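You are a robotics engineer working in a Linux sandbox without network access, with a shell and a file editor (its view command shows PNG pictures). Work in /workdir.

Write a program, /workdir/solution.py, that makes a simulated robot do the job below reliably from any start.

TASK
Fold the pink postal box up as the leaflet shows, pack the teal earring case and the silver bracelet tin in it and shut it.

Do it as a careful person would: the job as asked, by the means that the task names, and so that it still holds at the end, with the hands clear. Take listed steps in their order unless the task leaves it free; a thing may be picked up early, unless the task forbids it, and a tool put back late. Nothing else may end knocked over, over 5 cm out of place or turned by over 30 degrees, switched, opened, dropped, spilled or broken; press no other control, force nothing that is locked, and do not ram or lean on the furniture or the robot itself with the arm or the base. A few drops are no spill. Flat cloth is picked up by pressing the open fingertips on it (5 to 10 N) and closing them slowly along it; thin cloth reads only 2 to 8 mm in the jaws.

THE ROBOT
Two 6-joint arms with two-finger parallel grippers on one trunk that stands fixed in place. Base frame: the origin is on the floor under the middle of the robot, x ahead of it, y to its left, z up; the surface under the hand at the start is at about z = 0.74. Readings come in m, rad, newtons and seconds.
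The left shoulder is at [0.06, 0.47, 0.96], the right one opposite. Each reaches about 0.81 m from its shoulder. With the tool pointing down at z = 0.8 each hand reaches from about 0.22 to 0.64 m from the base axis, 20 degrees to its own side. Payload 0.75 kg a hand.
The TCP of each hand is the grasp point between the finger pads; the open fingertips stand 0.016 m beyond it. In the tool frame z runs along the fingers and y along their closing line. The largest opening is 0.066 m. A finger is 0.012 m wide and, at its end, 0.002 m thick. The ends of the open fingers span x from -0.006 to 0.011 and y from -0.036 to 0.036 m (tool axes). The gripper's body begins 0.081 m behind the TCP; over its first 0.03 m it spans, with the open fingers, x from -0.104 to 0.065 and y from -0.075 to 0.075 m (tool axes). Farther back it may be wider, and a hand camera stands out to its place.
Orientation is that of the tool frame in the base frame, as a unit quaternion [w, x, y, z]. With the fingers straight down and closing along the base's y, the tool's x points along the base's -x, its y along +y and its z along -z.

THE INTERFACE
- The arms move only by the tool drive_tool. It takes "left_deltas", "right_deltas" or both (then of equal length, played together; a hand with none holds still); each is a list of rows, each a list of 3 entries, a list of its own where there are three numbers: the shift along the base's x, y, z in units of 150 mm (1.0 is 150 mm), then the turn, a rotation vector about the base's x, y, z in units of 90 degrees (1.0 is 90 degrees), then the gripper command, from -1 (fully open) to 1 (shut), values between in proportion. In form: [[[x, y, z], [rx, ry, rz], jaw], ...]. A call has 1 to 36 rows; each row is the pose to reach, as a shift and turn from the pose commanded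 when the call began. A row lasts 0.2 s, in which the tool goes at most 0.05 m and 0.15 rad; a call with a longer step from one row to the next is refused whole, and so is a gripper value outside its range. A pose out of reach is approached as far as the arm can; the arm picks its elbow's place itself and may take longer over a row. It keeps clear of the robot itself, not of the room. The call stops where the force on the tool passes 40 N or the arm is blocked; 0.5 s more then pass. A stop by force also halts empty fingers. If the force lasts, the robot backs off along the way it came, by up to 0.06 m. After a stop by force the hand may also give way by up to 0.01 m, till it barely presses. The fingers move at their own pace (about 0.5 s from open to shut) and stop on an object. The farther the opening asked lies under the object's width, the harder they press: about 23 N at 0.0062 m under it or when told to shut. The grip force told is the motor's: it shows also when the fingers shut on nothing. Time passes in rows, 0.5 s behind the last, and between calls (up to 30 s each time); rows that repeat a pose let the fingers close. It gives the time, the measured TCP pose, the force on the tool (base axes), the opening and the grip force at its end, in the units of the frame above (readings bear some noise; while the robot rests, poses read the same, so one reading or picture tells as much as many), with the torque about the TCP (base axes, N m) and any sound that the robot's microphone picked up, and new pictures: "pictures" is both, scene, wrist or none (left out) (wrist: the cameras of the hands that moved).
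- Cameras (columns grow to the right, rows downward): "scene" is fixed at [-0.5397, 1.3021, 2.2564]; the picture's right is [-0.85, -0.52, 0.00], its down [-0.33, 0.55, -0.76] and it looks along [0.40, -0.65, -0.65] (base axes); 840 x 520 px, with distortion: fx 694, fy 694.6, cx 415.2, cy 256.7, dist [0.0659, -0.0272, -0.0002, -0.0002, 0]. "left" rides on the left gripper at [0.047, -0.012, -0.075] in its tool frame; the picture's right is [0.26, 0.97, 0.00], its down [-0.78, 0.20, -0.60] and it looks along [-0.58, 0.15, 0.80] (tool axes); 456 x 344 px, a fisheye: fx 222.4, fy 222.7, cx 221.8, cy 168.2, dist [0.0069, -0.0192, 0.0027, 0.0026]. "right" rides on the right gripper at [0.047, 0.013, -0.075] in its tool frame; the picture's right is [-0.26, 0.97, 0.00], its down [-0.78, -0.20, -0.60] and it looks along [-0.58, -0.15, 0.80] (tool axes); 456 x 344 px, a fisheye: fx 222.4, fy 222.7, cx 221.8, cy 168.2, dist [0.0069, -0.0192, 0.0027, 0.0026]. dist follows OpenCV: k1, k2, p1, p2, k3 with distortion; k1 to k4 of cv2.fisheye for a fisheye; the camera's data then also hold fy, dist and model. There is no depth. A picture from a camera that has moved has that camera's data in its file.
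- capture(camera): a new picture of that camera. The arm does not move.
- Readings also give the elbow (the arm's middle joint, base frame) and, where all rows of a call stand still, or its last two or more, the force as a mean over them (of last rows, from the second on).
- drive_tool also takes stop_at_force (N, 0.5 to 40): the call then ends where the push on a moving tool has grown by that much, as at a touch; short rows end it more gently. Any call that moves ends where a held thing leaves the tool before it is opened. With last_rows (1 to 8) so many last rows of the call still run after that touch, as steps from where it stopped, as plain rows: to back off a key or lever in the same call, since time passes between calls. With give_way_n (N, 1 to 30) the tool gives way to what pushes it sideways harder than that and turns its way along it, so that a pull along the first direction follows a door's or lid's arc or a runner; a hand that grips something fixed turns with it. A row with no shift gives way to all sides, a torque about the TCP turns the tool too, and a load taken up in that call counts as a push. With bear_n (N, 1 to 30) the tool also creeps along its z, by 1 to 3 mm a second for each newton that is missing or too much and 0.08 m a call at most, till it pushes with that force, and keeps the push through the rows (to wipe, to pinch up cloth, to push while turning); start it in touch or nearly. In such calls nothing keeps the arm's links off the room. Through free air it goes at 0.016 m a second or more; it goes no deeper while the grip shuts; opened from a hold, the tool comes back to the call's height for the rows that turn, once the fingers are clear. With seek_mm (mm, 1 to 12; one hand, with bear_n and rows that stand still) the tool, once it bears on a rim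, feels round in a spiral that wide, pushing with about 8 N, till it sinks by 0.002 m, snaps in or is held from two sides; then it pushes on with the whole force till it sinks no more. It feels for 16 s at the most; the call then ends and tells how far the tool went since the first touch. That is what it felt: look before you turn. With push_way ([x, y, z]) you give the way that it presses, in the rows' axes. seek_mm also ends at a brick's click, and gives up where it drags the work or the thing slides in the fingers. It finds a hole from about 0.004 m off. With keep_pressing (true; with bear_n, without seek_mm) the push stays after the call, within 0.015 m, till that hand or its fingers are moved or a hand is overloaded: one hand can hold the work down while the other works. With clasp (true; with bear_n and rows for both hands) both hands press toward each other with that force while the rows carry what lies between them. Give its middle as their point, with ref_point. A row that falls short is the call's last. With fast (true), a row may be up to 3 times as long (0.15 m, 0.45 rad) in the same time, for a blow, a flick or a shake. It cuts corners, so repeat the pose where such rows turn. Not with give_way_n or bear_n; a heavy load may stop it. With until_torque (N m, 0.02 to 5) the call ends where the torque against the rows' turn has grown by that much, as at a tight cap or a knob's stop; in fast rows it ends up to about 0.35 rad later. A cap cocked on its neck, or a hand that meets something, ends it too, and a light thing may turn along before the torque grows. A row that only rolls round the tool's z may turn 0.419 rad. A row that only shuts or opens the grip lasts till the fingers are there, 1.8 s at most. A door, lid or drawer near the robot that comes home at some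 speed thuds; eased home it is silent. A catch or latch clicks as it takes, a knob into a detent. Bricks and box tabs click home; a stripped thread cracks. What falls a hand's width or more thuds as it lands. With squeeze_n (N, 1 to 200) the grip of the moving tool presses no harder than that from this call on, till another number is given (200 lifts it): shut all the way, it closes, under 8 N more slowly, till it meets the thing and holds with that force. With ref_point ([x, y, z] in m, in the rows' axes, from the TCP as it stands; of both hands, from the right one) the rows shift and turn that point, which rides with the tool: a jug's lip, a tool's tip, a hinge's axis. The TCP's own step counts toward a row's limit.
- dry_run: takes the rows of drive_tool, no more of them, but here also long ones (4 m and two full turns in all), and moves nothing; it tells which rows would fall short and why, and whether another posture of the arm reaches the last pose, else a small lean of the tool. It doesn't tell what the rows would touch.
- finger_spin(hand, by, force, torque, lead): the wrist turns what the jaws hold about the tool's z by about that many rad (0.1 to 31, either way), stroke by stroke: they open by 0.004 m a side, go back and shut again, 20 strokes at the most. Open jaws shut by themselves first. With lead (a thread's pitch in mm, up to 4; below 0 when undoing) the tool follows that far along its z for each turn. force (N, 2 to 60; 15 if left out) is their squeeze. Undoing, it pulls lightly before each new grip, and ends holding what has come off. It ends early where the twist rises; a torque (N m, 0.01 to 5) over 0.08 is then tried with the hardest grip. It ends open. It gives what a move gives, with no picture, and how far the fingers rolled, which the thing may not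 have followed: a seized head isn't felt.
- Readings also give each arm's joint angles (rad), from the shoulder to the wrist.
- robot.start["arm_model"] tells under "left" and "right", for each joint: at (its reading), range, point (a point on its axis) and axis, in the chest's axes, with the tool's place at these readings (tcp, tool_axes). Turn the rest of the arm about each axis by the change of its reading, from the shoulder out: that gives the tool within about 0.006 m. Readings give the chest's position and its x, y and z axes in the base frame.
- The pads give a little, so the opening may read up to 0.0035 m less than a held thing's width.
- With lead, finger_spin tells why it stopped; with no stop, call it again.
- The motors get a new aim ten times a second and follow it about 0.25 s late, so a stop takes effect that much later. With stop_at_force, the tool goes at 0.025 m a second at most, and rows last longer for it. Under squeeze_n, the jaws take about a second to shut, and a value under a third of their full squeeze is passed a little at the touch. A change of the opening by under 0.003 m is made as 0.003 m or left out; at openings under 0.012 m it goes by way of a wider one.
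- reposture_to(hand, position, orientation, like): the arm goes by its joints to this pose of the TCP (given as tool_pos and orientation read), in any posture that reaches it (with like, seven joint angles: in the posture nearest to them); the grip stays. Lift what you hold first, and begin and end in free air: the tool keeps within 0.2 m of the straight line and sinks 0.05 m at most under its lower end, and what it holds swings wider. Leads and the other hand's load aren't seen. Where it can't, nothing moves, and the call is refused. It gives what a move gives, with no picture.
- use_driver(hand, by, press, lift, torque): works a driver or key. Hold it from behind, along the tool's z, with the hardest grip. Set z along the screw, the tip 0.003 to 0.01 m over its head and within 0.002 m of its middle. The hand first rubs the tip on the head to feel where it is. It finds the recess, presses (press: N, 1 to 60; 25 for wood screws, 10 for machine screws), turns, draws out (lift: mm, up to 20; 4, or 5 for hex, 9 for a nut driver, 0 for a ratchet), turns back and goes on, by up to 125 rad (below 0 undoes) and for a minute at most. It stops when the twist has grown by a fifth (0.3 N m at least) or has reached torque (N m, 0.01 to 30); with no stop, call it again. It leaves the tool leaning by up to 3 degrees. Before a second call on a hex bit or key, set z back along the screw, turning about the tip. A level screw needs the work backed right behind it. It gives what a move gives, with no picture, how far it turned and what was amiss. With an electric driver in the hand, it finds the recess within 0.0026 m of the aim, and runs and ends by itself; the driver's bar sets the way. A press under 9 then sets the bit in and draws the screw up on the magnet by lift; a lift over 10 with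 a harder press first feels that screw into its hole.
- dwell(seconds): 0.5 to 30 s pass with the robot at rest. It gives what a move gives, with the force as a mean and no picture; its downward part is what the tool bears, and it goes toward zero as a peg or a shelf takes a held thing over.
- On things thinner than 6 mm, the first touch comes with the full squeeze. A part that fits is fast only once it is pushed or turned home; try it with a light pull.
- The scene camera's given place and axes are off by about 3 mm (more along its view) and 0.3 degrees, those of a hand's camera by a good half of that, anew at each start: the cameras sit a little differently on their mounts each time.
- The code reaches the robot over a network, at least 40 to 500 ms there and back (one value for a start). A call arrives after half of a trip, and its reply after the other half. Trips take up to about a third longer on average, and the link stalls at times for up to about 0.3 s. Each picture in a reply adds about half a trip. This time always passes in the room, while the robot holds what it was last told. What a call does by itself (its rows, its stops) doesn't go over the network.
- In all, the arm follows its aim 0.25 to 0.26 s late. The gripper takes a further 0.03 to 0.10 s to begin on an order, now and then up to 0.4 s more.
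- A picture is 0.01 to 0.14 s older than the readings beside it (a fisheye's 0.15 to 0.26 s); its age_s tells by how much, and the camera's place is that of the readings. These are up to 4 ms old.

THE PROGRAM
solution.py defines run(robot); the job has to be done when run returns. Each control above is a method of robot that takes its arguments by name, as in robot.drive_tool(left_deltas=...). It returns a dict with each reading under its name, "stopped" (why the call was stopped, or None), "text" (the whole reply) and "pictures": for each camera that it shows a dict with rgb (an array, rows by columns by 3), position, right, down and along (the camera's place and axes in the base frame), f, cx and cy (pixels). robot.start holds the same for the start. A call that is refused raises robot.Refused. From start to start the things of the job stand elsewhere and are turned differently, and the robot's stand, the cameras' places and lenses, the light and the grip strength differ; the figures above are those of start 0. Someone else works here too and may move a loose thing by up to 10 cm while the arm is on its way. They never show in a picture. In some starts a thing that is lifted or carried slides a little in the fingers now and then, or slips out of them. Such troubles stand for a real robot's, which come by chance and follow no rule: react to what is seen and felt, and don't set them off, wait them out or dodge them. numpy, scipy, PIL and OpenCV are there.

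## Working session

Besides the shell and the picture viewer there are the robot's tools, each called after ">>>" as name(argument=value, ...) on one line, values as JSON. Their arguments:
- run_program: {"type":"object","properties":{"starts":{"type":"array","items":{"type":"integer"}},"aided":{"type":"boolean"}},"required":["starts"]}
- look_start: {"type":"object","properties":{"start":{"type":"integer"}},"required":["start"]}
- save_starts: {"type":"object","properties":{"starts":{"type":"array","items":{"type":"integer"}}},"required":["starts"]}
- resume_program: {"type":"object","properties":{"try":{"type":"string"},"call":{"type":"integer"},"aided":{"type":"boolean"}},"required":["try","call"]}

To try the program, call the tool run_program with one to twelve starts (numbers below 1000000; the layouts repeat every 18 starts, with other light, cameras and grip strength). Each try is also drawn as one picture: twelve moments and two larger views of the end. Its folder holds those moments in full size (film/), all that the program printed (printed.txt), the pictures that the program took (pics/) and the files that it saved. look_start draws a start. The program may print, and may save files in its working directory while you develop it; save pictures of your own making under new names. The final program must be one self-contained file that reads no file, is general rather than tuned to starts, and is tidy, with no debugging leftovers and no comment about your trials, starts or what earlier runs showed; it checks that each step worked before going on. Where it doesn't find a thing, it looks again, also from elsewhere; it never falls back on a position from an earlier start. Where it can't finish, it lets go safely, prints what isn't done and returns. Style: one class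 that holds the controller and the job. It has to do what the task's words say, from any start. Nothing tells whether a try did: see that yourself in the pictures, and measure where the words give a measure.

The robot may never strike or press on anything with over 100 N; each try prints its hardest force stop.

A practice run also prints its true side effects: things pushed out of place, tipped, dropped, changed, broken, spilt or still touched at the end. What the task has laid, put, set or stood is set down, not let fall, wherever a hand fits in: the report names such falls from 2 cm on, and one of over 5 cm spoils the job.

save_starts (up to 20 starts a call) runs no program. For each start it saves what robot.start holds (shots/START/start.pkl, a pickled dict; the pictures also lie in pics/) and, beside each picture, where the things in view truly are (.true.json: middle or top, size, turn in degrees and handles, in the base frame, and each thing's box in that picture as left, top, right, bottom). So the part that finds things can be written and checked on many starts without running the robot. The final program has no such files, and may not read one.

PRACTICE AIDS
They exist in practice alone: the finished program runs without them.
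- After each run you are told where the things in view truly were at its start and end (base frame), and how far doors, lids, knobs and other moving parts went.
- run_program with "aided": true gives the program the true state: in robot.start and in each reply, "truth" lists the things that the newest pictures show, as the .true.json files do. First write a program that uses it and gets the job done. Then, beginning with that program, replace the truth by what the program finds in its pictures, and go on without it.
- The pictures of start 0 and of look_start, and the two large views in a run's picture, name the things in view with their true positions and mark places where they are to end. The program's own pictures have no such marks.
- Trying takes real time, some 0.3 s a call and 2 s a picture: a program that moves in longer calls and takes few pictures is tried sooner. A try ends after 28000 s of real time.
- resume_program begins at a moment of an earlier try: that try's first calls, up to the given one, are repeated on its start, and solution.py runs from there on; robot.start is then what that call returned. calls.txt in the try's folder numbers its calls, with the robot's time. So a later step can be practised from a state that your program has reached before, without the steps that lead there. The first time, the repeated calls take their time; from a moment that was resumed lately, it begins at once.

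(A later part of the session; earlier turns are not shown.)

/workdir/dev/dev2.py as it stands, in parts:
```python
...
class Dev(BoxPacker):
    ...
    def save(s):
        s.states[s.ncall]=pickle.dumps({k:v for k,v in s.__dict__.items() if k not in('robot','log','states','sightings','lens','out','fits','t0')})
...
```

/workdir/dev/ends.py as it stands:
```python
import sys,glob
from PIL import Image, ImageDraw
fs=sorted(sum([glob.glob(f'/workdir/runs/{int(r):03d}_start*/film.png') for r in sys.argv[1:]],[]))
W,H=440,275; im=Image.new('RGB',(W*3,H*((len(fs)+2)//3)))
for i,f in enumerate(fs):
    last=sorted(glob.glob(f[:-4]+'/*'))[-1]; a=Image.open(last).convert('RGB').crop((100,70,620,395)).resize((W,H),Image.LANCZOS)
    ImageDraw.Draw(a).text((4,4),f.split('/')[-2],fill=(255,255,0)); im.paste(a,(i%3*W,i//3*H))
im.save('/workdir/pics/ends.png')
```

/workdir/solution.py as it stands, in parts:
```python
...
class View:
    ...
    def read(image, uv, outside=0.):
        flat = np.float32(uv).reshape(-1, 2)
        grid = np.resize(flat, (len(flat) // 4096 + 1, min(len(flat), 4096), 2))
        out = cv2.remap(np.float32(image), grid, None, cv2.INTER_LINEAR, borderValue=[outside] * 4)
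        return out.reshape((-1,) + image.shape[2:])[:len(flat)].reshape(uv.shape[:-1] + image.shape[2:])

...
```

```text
truly, at the start (base frame, m): pink postal box middle [0.374, 0.208, 0.741], turned -169.0 degrees; teal earring case middle [0.648, -0.132, 0.757], turned 81.0 degrees; pink postal box inside top [0.374, 0.207, 0.743], turned -169.0 degrees; silver bracelet tin middle [0.562, -0.108, 0.757], turned 75.0 degrees; pink postal box back wall middle [0.392, 0.119, 0.741], turned to -0.0 degrees (shut 90.0, open 0.0); pink postal box front wall middle [0.356, 0.297, 0.741], turned to -0.0 degrees (shut 90.0, open 0.0); pink postal box right side middle [0.26, 0.185, 0.741], turned to -0.0 degrees (shut 90.0, open 0.0); pink postal box left side middle [0.487, 0.231, 0.741], turned to -0.0 degrees (shut 90.0, open 0.0); pink postal box wall top middle [0.35, 0.329, 0.741], turned to -0.0 degrees (shut 90.0, open 0.0); pink postal box right back ear middle [0.278, 0.1, 0.741], turned to 0.0 degrees (shut 90.0, open 0.0); pink postal box right front ear middle [0.243, 0.271, 0.741], turned to -0.0 degrees (shut 90.0, open 0.0); pink postal box left back ear middle [0.504, 0.145, 0.741], turned to 0.0 degrees (shut 90.0, open 0.0); pink postal box left front ear middle [0.47, 0.317, 0.741], turned to -0.0 degrees (shut 90.0, open 0.0); pink postal box inner wall middle [0.343, 0.36, 0.741], turned to -0.0 degrees (shut 90.0, open 0.0); pink postal box lid middle [0.408, 0.035, 0.741], turned to -0.0 degrees (shut 90.0, open 0.0); pink postal box right lid wing middle [0.308, 0.012, 0.741], turned to 0.0 degrees (shut 90.0, open 0.0)
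truly, at the end (base frame, m): pink postal box inside top [0.322, 0.082, 0.743], turned -159.0 degrees; pink postal box wall top middle [0.301, 0.138, 0.799], turned to 91.1 degrees (shut 90.0, open 0.0); leaflet middle [0.628, 0.37, 0.873], turned -62.0 degrees; pink postal box front wall middle [0.3, 0.141, 0.771], turned to 89.6 degrees (shut 90.0, open 0.0); pink postal box inner wall middle [0.302, 0.135, 0.771], turned to 89.0 degrees (shut 90.0, open 0.0); pink postal box lid flap middle [0.304, 0.131, 0.769], turned to 83.7 degrees (shut 90.0, open 0.0); pink postal box lid middle [0.324, 0.077, 0.796], turned to 95.1 degrees (shut 90.0, open 0.0)
truly, parts that move: pink postal box back wall turns from 90 (shut) to 0 (open) degrees: -0 at the start, -0.8 to 90.5 on the way, 88 at the end; pink postal box front wall turns from 90 (shut) to 0 (open) degrees: -0 at the start, -0.1 to 90.5 on the way, 89.6 at the end; pink postal box right side turns from 90 (shut) to 0 (open) degrees: -0 at the start, -0 to 150.6 on the way, 89.8 at the end; pink postal box left side turns from 90 (shut) to 0 (open) degrees: -0 at the start, -0 to 159 on the way, 91 at the end; pink postal box wall top turns from 90 (shut) to 0 (open) degrees: -0 at the start, -0.1 to 98.9 on the way, 91.1 at the end; pink postal box right back ear turns from 90 (shut) to 0 (open) degrees: 0 at the start, -42.5 to 153.6 on the way, 89.5 at the end; pink postal box right front ear turns from 90 (shut) to 0 (open) degrees: -0 at the start, -42.5 to 153.7 on the way, 89.6 at the end; pink postal box left back ear turns from 90 (shut) to 0 (open) degrees: 0 at the start, -70.8 to 153.6 on the way, 89.5 at the end
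The box is folded, packed and shut.

start 2045: the program ran to its end; ended at 1938 s after 552 calls; force stops 1, the hardest at 40 N; side effects: none; picture: runs/132_start2045/film.png
truly, at the start (base frame, m): pink postal box middle [0.357, 0.195, 0.741], turned -153.0 degrees; teal earring case middle [0.619, -0.093, 0.757], turned -139.0 degrees; pink postal box inside top [0.357, 0.194, 0.743], turned -153.0 degrees; silver bracelet tin middle [0.67, -0.167, 0.757], turned -145.0 degrees; pink postal box right side middle [0.254, 0.143, 0.741], turned to -0.0 degrees (shut 90.0, open 0.0); pink postal box front wall middle [0.315, 0.276, 0.741], turned to -0.0 degrees (shut 90.0, open 0.0); pink postal box right front ear middle [0.214, 0.221, 0.741], turned to -0.0 degrees (shut 90.0, open 0.0); pink postal box back wall middle [0.398, 0.115, 0.741], turned to -0.0 degrees (shut 90.0, open 0.0); pink postal box right back ear middle [0.294, 0.065, 0.741], turned to 0.0 degrees (shut 90.0, open 0.0); pink postal box wall top middle [0.301, 0.305, 0.741], turned to -0.0 degrees (shut 90.0, open 0.0); pink postal box inner wall middle [0.286, 0.334, 0.741], turned to -0.0 degrees (shut 90.0, open 0.0); pink postal box left side middle [0.46, 0.248, 0.741], turned to -0.0 degrees (shut 90.0, open 0.0); pink postal box left front ear middle [0.42, 0.326, 0.741], turned to -0.0 degrees (shut 90.0, open 0.0); pink postal box lid middle [0.437, 0.039, 0.741], turned to -0.0 degrees (shut 90.0, open 0.0); pink postal box left back ear middle [0.499, 0.17, 0.741], turned to 0.0 degrees (shut 90.0, open 0.0); pink postal box right lid wing middle [0.347, -0.011, 0.741], turned to 0.0 degrees (shut 90.0, open 0.0)
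truly, at the end (base frame, m): pink postal box inside top [0.324, 0.108, 0.743], turned -132.0 degrees; pink postal box wall top middle [0.279, 0.148, 0.799], turned to 91.2 degrees (shut 90.0, open 0.0); pink postal box left side middle [0.381, 0.173, 0.771], turned to 89.8 degrees (shut 90.0, open 0.0); pink postal box left lid wing middle [0.379, 0.163, 0.775], turned to 99.6 degrees (shut 90.0, open 0.0); pink postal box front wall middle [0.277, 0.15, 0.771], turned to 89.6 degrees (shut 90.0, open 0.0); pink postal box inner wall middle [0.282, 0.146, 0.771], turned to 89.2 degrees (shut 90.0, open 0.0); pink postal box lid middle [0.328, 0.104, 0.796], turned to 95.3 degrees (shut 90.0, open 0.0); leaflet middle [0.65, 0.416, 0.873], turned -32.0 degrees
truly, parts that move: pink postal box right side turns from 90 (shut) to 0 (open) degrees: -0 at the start, -0 to 156.4 on the way, 89.8 at the end; pink postal box front wall turns from 90 (shut) to 0 (open) degrees: -0 at the start, -0.1 to 90.7 on the way, 89.6 at the end; pink postal box right front ear turns from 90 (shut) to 0 (open) degrees: -0 at the start, -62.7 to 151.2 on the way, 89.6 at the end; pink postal box back wall turns from 90 (shut) to 0 (open) degrees: -0 at the start, -0.9 to 90.5 on the way, 88 at the end; pink postal box right back ear turns from 90 (shut) to 0 (open) degrees: 0 at the start, -62.7 to 154.9 on the way, 89.6 at the end; pink postal box wall top turns from 90 (shut) to 0 (open) degrees: -0 at the start, -0 to 97 on the way, 91.2 at the end; pink postal box inner wall turns from 90 (shut) to 0 (open) degrees: -0 at the start, -0 to 109.9 on the way, 89.2 at the end; pink postal box left side turns from 90 (shut) to 0 (open) degrees: -0 at the start, -0 to 154 on the way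, 89.8 at the end
locking the inner wall: stopped in row 3 (right hand): the force on the tool passed its limit at 40 N (the readings are from after the stop); the commanded pose is now the measured one
The box is folded, packed and shut.

start 2048: the program ran to its end; ended at 1667 s after 534 calls; force stops 0; side effects: none; picture: runs/132_start2048/film.png
truly, at the start (base frame, m): pink postal box middle [0.341, 0.102, 0.741], turned -156.0 degrees; teal earring case middle [0.666, -0.165, 0.757], turned 180.0 degrees; pink postal box inside top [0.342, 0.101, 0.743], turned -156.0 degrees; silver bracelet tin middle [0.656, -0.255, 0.757], turned 174.0 degrees; pink postal box right side middle [0.236, 0.054, 0.741], turned to -0.0 degrees (shut 90.0, open 0.0); pink postal box right back ear middle [0.272, -0.025, 0.741], turned to 0.0 degrees (shut 90.0, open 0.0); pink postal box right front ear middle [0.199, 0.134, 0.741], turned to -0.0 degrees (shut 90.0, open 0.0); pink postal box back wall middle [0.378, 0.02, 0.741], turned to -0.0 degrees (shut 90.0, open 0.0); pink postal box front wall middle [0.303, 0.185, 0.741], turned to -0.0 degrees (shut 90.0, open 0.0); pink postal box wall top middle [0.29, 0.214, 0.741], turned to -0.0 degrees (shut 90.0, open 0.0); pink postal box inner wall middle [0.277, 0.243, 0.741], turned to -0.0 degrees (shut 90.0, open 0.0); pink postal box right lid wing middle [0.322, -0.103, 0.741], turned to 0.0 degrees (shut 90.0, open 0.0); pink postal box left side middle [0.446, 0.15, 0.741], turned to -0.0 degrees (shut 90.0, open 0.0); pink postal box lid middle [0.414, -0.058, 0.741], turned to -0.0 degrees (shut 90.0, open 0.0); pink postal box left back ear middle [0.482, 0.07, 0.741], turned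 to 0.0 degrees (shut 90.0, open 0.0); pink postal box left front ear middle [0.41, 0.23, 0.741], turned to -0.0 degrees (shut 90.0, open 0.0)
truly, at the end (base frame, m): pink postal box middle [0.331, 0.062, 0.741], turned -131.0 degrees; pink postal box inside top [0.332, 0.061, 0.743], turned -131.0 degrees; leaflet middle [0.572, 0.36, 0.873], turned -41.0 degrees; pink postal box wall top middle [0.287, 0.101, 0.8], turned to 87.3 degrees (shut 90.0, open 0.0); pink postal box left side middle [0.388, 0.128, 0.771], turned to 89.8 degrees (shut 90.0, open 0.0); pink postal box front wall middle [0.284, 0.103, 0.771], turned to 89.6 degrees (shut 90.0, open 0.0); pink postal box inner wall middle [0.289, 0.099, 0.771], turned to 92.9 degrees (shut 90.0, open 0.0)
truly, parts that move: pink postal box right side turns from 90 (shut) to 0 (open) degrees: -0 at the start, -0 to 155.8 on the way, 89.8 at the end; pink postal box right back ear turns from 90 (shut) to 0 (open) degrees: 0 at the start, -60.7 to 153.9 on the way, 89.7 at the end; pink postal box right front ear turns from 90 (shut) to 0 (open) degrees: -0 at the start, -60.7 to 153.9 on the way, 89.6 at the end; pink postal box back wall turns from 90 (shut) to 0 (open) degrees: -0 at the start, -1 to 90.5 on the way, 88 at the end; pink postal box front wall turns from 90 (shut) to 0 (open) degrees: -0 at the start, -0.3 to 90.5 on the way, 89.6 at the end; pink postal box wall top turns from 90 (shut) to 0 (open) degrees: -0 at the start, -0 to 87.4 on the way, 87.3 at the end; pink postal box inner wall turns from 90 (shut) to 0 (open) degrees: -0 at the start, -0 to 110.2 on the way, 92.9 at the end; pink postal box right lid wing turns from 90 (shut) to 0 (open) degrees: 0 at the start, -0.1 to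 169.6 on the way, 95.5 at the end
The box is folded, packed and shut.

start 2050: the program ran to its end; ended at 1816 s after 566 calls; force stops 0; side effects: none; picture: runs/132_start2050/film.png
truly, at the start (base frame, m): pink postal box middle [0.349, 0.157, 0.741], turned -136.0 degrees; teal earring case middle [0.57, -0.121, 0.757], turned -69.0 degrees; pink postal box inside top [0.35, 0.156, 0.743], turned -136.0 degrees; silver bracelet tin middle [0.657, -0.098, 0.757], turned -75.0 degrees; pink postal box right side middle [0.266, 0.077, 0.741], turned to -0.0 degrees (shut 90.0, open 0.0); pink postal box back wall middle [0.412, 0.092, 0.741], turned to -0.0 degrees (shut 90.0, open 0.0); pink postal box right back ear middle [0.327, 0.014, 0.741], turned to 0.0 degrees (shut 90.0, open 0.0); pink postal box front wall middle [0.286, 0.223, 0.741], turned to -0.0 degrees (shut 90.0, open 0.0); pink postal box right front ear middle [0.205, 0.14, 0.741], turned to -0.0 degrees (shut 90.0, open 0.0); pink postal box wall top middle [0.264, 0.246, 0.741], turned to -0.0 degrees (shut 90.0, open 0.0); pink postal box left side middle [0.433, 0.238, 0.741], turned to -0.0 degrees (shut 90.0, open 0.0); pink postal box lid middle [0.472, 0.03, 0.741], turned to -0.0 degrees (shut 90.0, open 0.0); pink postal box inner wall middle [0.242, 0.269, 0.741], turned to -0.0 degrees (shut 90.0, open 0.0); pink postal box left back ear middle [0.493, 0.174, 0.741], turned to 0.0 degrees (shut 90.0, open 0.0); pink postal box right lid wing middle [0.4, -0.043, 0.741], turned to 0.0 degrees (shut 90.0, open 0.0); pink postal box left front ear middle [0.372, 0.301, 0.741], turned to -0.0 degrees (shut 90.0, open 0.0)
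truly, at the end (base frame, m): pink postal box middle [0.346, 0.097, 0.741], turned -25.0 degrees; pink postal box inside top [0.347, 0.098, 0.743], turned -25.0 degrees; pink postal box left back ear middle [0.318, 0.174, 0.771], turned to 89.5 degrees (shut 90.0, open 0.0); pink postal box back wall middle [0.372, 0.154, 0.771], turned to 88.0 degrees (shut 90.0, open 0.0); pink postal box left lid wing middle [0.276, 0.135, 0.776], turned to 98.1 degrees (shut 90.0, open 0.0); pink postal box left side middle [0.267, 0.133, 0.771], turned to 89.9 degrees (shut 90.0, open 0.0); pink postal box lid middle [0.349, 0.103, 0.796], turned to 95.2 degrees (shut 90.0, open 0.0); pink postal box right back ear middle [0.422, 0.126, 0.771], turned to 89.5 degrees (shut 90.0, open 0.0)
truly, parts that move: pink postal box right side turns from 90 (shut) to 0 (open) degrees: -0 at the start, -0 to 152.3 on the way, 89.8 at the end; pink postal box back wall turns from 90 (shut) to 0 (open) degrees: -0 at the start, -0.7 to 90.5 on the way, 88 at the end; pink postal box right back ear turns from 90 (shut) to 0 (open) degrees: 0 at the start, -48.9 to 155 on the way, 89.5 at the end; pink postal box front wall turns from 90 (shut) to 0 (open) degrees: -0 at the start, -0.1 to 90.5 on the way, 89.5 at the end; pink postal box right front ear turns from 90 (shut) to 0 (open) degrees: -0 at the start, -48.9 to 152.7 on the way, 89.6 at the end; pink postal box wall top turns from 90 (shut) to 0 (open) degrees: -0 at the start, -2.1 to 97.2 on the way, 88.9 at the end; pink postal box left side turns from 90 (shut) to 0 (open) degrees: -0 at the start, -0 to 157.9 on the way, 89.9 at the end; pink postal box lid turns from 90 (shut) to 0 (open) degrees: -0 at the start, -0.2 to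 95.4 on the way, 95.2 at the end
The box is folded, packed and shut.

start 2051: the program ran to its end; ended at 1753 s after 538 calls; force stops 0; side effects: none; picture: runs/132_start2051/film.png
truly, at the start (base frame, m): pink postal box middle [0.305, 0.269, 0.741], turned -158.0 degrees; teal earring case middle [0.579, -0.133, 0.757], turned -24.0 degrees; pink postal box inside top [0.306, 0.267, 0.743], turned -158.0 degrees; silver bracelet tin middle [0.625, -0.055, 0.757], turned -30.0 degrees; pink postal box back wall middle [0.339, 0.185, 0.741], turned to -0.0 degrees (shut 90.0, open 0.0); pink postal box right back ear middle [0.231, 0.144, 0.741], turned to 0.0 degrees (shut 90.0, open 0.0); pink postal box lid middle [0.372, 0.106, 0.741], turned to -0.0 degrees (shut 90.0, open 0.0); pink postal box right lid wing middle [0.278, 0.064, 0.741], turned to 0.0 degrees (shut 90.0, open 0.0); pink postal box right side middle [0.198, 0.225, 0.741], turned to -0.0 degrees (shut 90.0, open 0.0); pink postal box left back ear middle [0.445, 0.231, 0.741], turned to 0.0 degrees (shut 90.0, open 0.0); pink postal box left lid wing middle [0.468, 0.142, 0.741], turned to 0.0 degrees (shut 90.0, open 0.0); pink postal box lid flap middle [0.403, 0.031, 0.741], turned to -0.0 degrees (shut 90.0, open 0.0); pink postal box left side middle [0.412, 0.313, 0.741], turned to -0.0 degrees (shut 90.0, open 0.0); pink postal box front wall middle [0.271, 0.353, 0.741], turned to -0.0 degrees (shut 90.0, open 0.0); pink postal box right front ear middle [0.165, 0.306, 0.741], turned to -0.0 degrees (shut 90.0, open 0.0); pink postal box wall top middle [0.258, 0.383, 0.741], turned to -0.0 degrees (shut 90.0, open 0.0)
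truly, at the end (base frame, m): pink postal box middle [0.31, 0.102, 0.741], turned -147.0 degrees; pink postal box inside top [0.311, 0.101, 0.743], turned -147.0 degrees; leaflet middle [0.53, 0.446, 0.873], turned -32.0 degrees; pink postal box wall top middle [0.279, 0.152, 0.8], turned to 88.7 degrees (shut 90.0, open 0.0); pink postal box front wall middle [0.277, 0.154, 0.771], turned to 89.5 degrees (shut 90.0, open 0.0); pink postal box inner wall middle [0.281, 0.148, 0.771], turned to 90.6 degrees (shut 90.0, open 0.0); pink postal box lid flap middle [0.283, 0.144, 0.768], turned to 84.5 degrees (shut 90.0, open 0.0); pink postal box left side middle [0.383, 0.149, 0.771], turned to 89.9 degrees (shut 90.0, open 0.0); pink postal box left lid wing middle [0.381, 0.141, 0.775], turned to 94.4 degrees (shut 90.0, open 0.0); pink postal box lid middle [0.314, 0.096, 0.796], turned to 95.3 degrees (shut 90.0, open 0.0)
truly, parts that move: pink postal box back wall turns from 90 (shut) to 0 (open) degrees: -0 at the start, -0.7 to 90.5 on the way, 88 at the end; pink postal box right back ear turns from 90 (shut) to 0 (open) degrees: 0 at the start, -61.6 to 153 on the way, 89.5 at the end; pink postal box lid turns from 90 (shut) to 0 (open) degrees: -0 at the start, -0.4 to 95.4 on the way, 95.3 at the end; pink postal box right lid wing turns from 90 (shut) to 0 (open) degrees: 0 at the start, 0 to 169.6 on the way, 97.5 at the end; pink postal box right side turns from 90 (shut) to 0 (open) degrees: -0 at the start, -0 to 156.1 on the way, 89.9 at the end; pink postal box left back ear turns from 90 (shut) to 0 (open) degrees: 0 at the start, -68 to 156 on the way, 89.5 at the end; pink postal box left lid wing turns from 90 (shut) to 0 (open) degrees: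 0 at the start, 0 to 167.6 on the way, 94.4 at the end; pink postal box lid flap turns from 90 (shut) to 0 (open) degrees: -0 at the start, -0.2 to 110.1 on the way, 84.5 at the end
The box is folded, packed and shut.
```

```bash
cd /workdir && cmp solution.py bak/solution_132.py && echo same && python3 dev/ends.py 132 && ls -la pics/ends.png && wc -l solution.py
```

```text
same
-rw-r--r-- 1 agent agent 1568992 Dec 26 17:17 pics/ends.png
1928 solution.py
```

View /workdir/pics/ends.png

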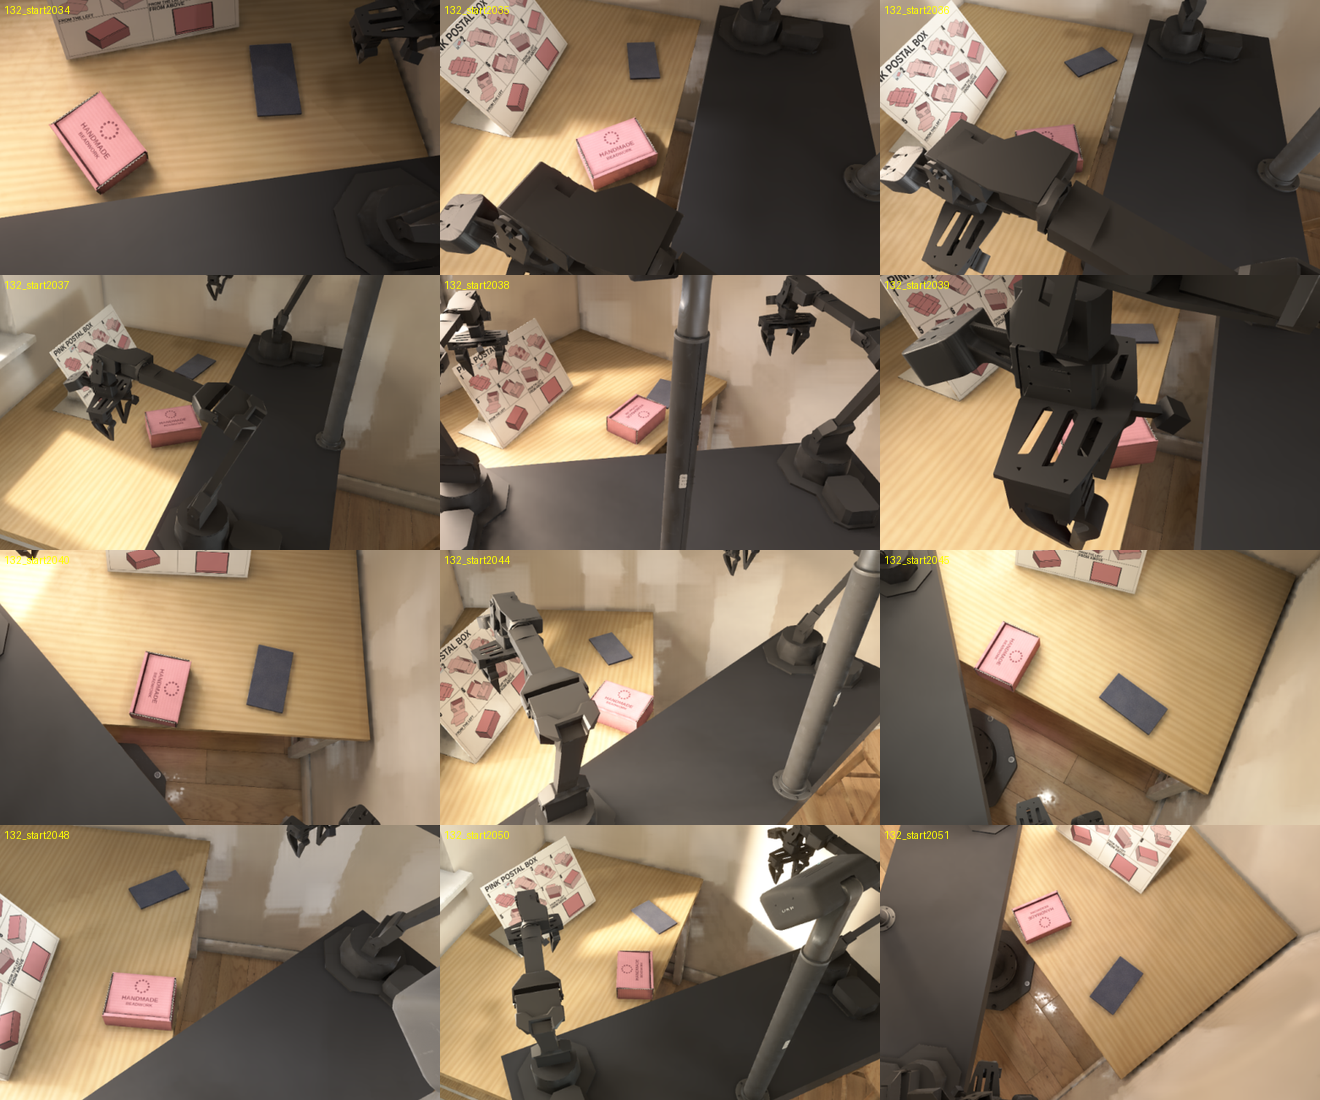

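```bash
cd /workdir && cat dev/ends.py; for s in 2036 2039; do d=$(ls -d */132_start$s 132_start$s 2>/dev/null | head -1); echo $d; ls $d; ls $d/film | tail -4; ls $d/pics | grep png | tail -5; tail -5 $d/printed.txt; done
```

```text
import sys,glob
from PIL import Image, ImageDraw
fs=sorted(sum([glob.glob(f'/workdir/runs/{int(r):03d}_start*/film.png') for r in sys.argv[1:]],[]))
W,H=440,275; im=Image.new('RGB',(W*3,H*((len(fs)+2)//3)))
for i,f in enumerate(fs):
    last=sorted(glob.glob(f[:-4]+'/*'))[-1]; a=Image.open(last).convert('RGB').crop((100,70,620,395)).resize((W,H),Image.LANCZOS)
    ImageDraw.Draw(a).text((4,4),f.split('/')[-2],fill=(255,255,0)); im.paste(a,(i%3*W,i//3*H))
im.save('/workdir/pics/ends.png')
runs/132_start2036
calls.txt
film
film.png
pics
printed.txt
solution.py
08_871s.png
09_1180s.png
10_1319s.png
11_1530s.png
490_left.png
505_left.png
507_left.png
519_left.png
520_right.png
The box is folded, packed and shut.
runs/132_start2039
calls.txt
film
film.png
pics
printed.txt
solution.py
08_1069s.png
09_1252s.png
10_1554s.png
11_1798s.png
548_left.png
563_left.png
565_left.png
576_left.png
577_right.png
looking at the box: the arm fell short
The box is folded, packed and shut.
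```

```bash
cd /workdir && python3 - <<'E'
import glob
from PIL import Image, ImageDraw
ds=sorted(glob.glob('runs/132_start*'))
W,H=342,258
im=Image.new('RGB',(W*4,H*6))
for i,d in enumerate(ds):
    fs=sorted(glob.glob(d+'/pics/*.png'))[-2:]
    for j,f in enumerate(fs):
        a=Image.open(f).convert('RGB').resize((W,H),Image.LANCZOS)
        ImageDraw.Draw(a).text((4,4),d[-4:]+' '+f.split('/')[-1],fill=(255,255,0))
        k=i*2+j
        im.paste(a,(k%4*W,k//4*H))
im.save('pics/ends_wrist.png')
E
```

```text
(no output)
```

View /workdir/pics/ends_wrist.png

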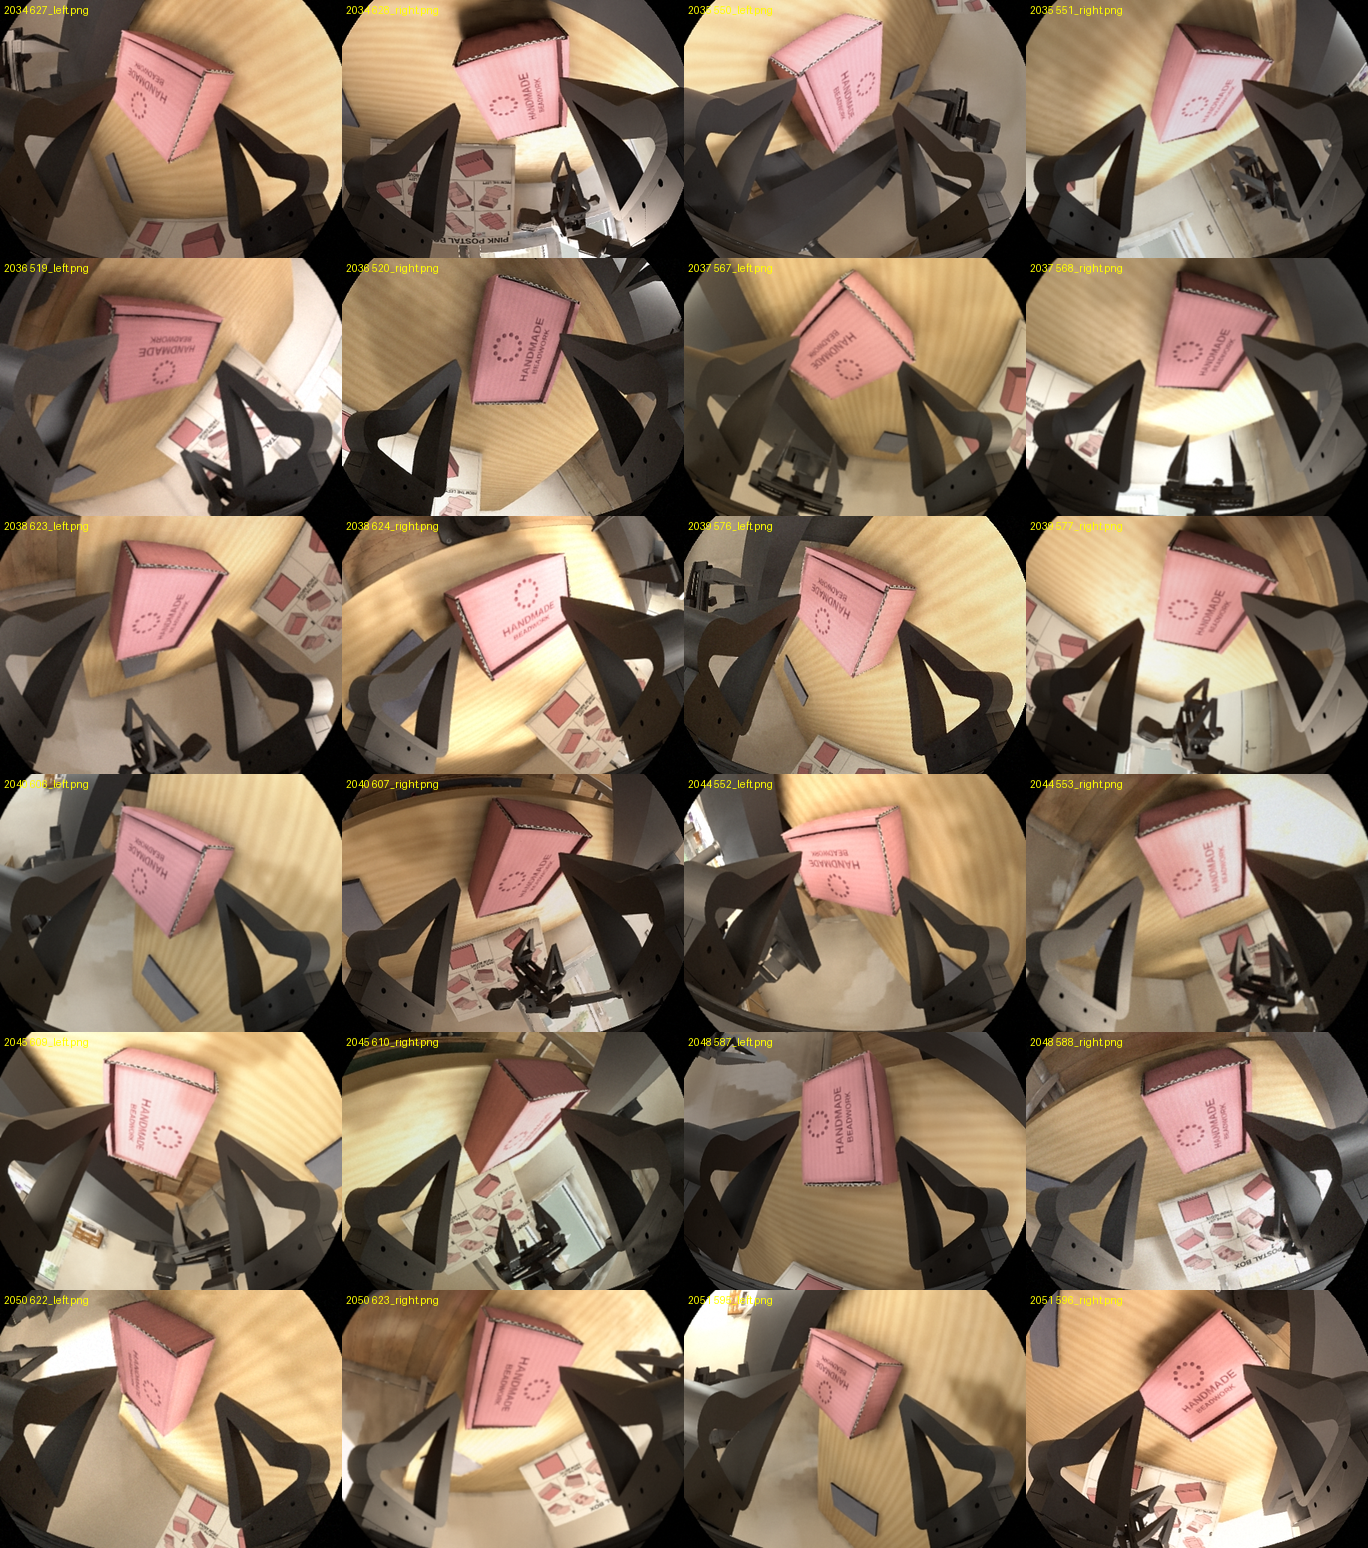

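```bash
cd /workdir && for d in runs/132_start*; do echo "== $d $(cmp -s $d/solution.py solution.py && echo same-file)"; cat $d/printed.txt; done; grep -n "open(\|pickle\|truth\|imwrite\|np.load" solution.py | head; python3 -c "import ast;ast.parse(open('solution.py').read());print('parses')"
```

```text
== runs/132_start2034 same-file
locking the inner wall: stopped in row 4 (left hand): the force on the tool passed its limit at 40 N (the readings are from after the stop); the commanded pose is now the measured one
The box is folded, packed and shut.
== runs/132_start2035 same-file
The box is folded, packed and shut.
== runs/132_start2036 same-file
The box is folded, packed and shut.
== runs/132_start2037 same-file
locking the inner wall: stopped in row 4 (left hand): the force on the tool passed its limit at 40 N (the readings are from after the stop); the commanded pose is now the measured one
The box is folded, packed and shut.
== runs/132_start2038 same-file
The box is folded, packed and shut.
== runs/132_start2039 same-file
looking at the box: the arm fell short
The box is folded, packed and shut.
== runs/132_start2040 same-file
The box is folded, packed and shut.
== runs/132_start2044 same-file
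The box is folded, packed and shut.
== runs/132_start2045 same-file
locking the inner wall: stopped in row 3 (right hand): the force on the tool passed its limit at 40 N (the readings are from after the stop); the commanded pose is now the measured one
The box is folded, packed and shut.
== runs/132_start2048 same-file
The box is folded, packed and shut.
== runs/132_start2050 same-file
The box is folded, packed and shut.
== runs/132_start2051 same-file
The box is folded, packed and shut.
parses
```

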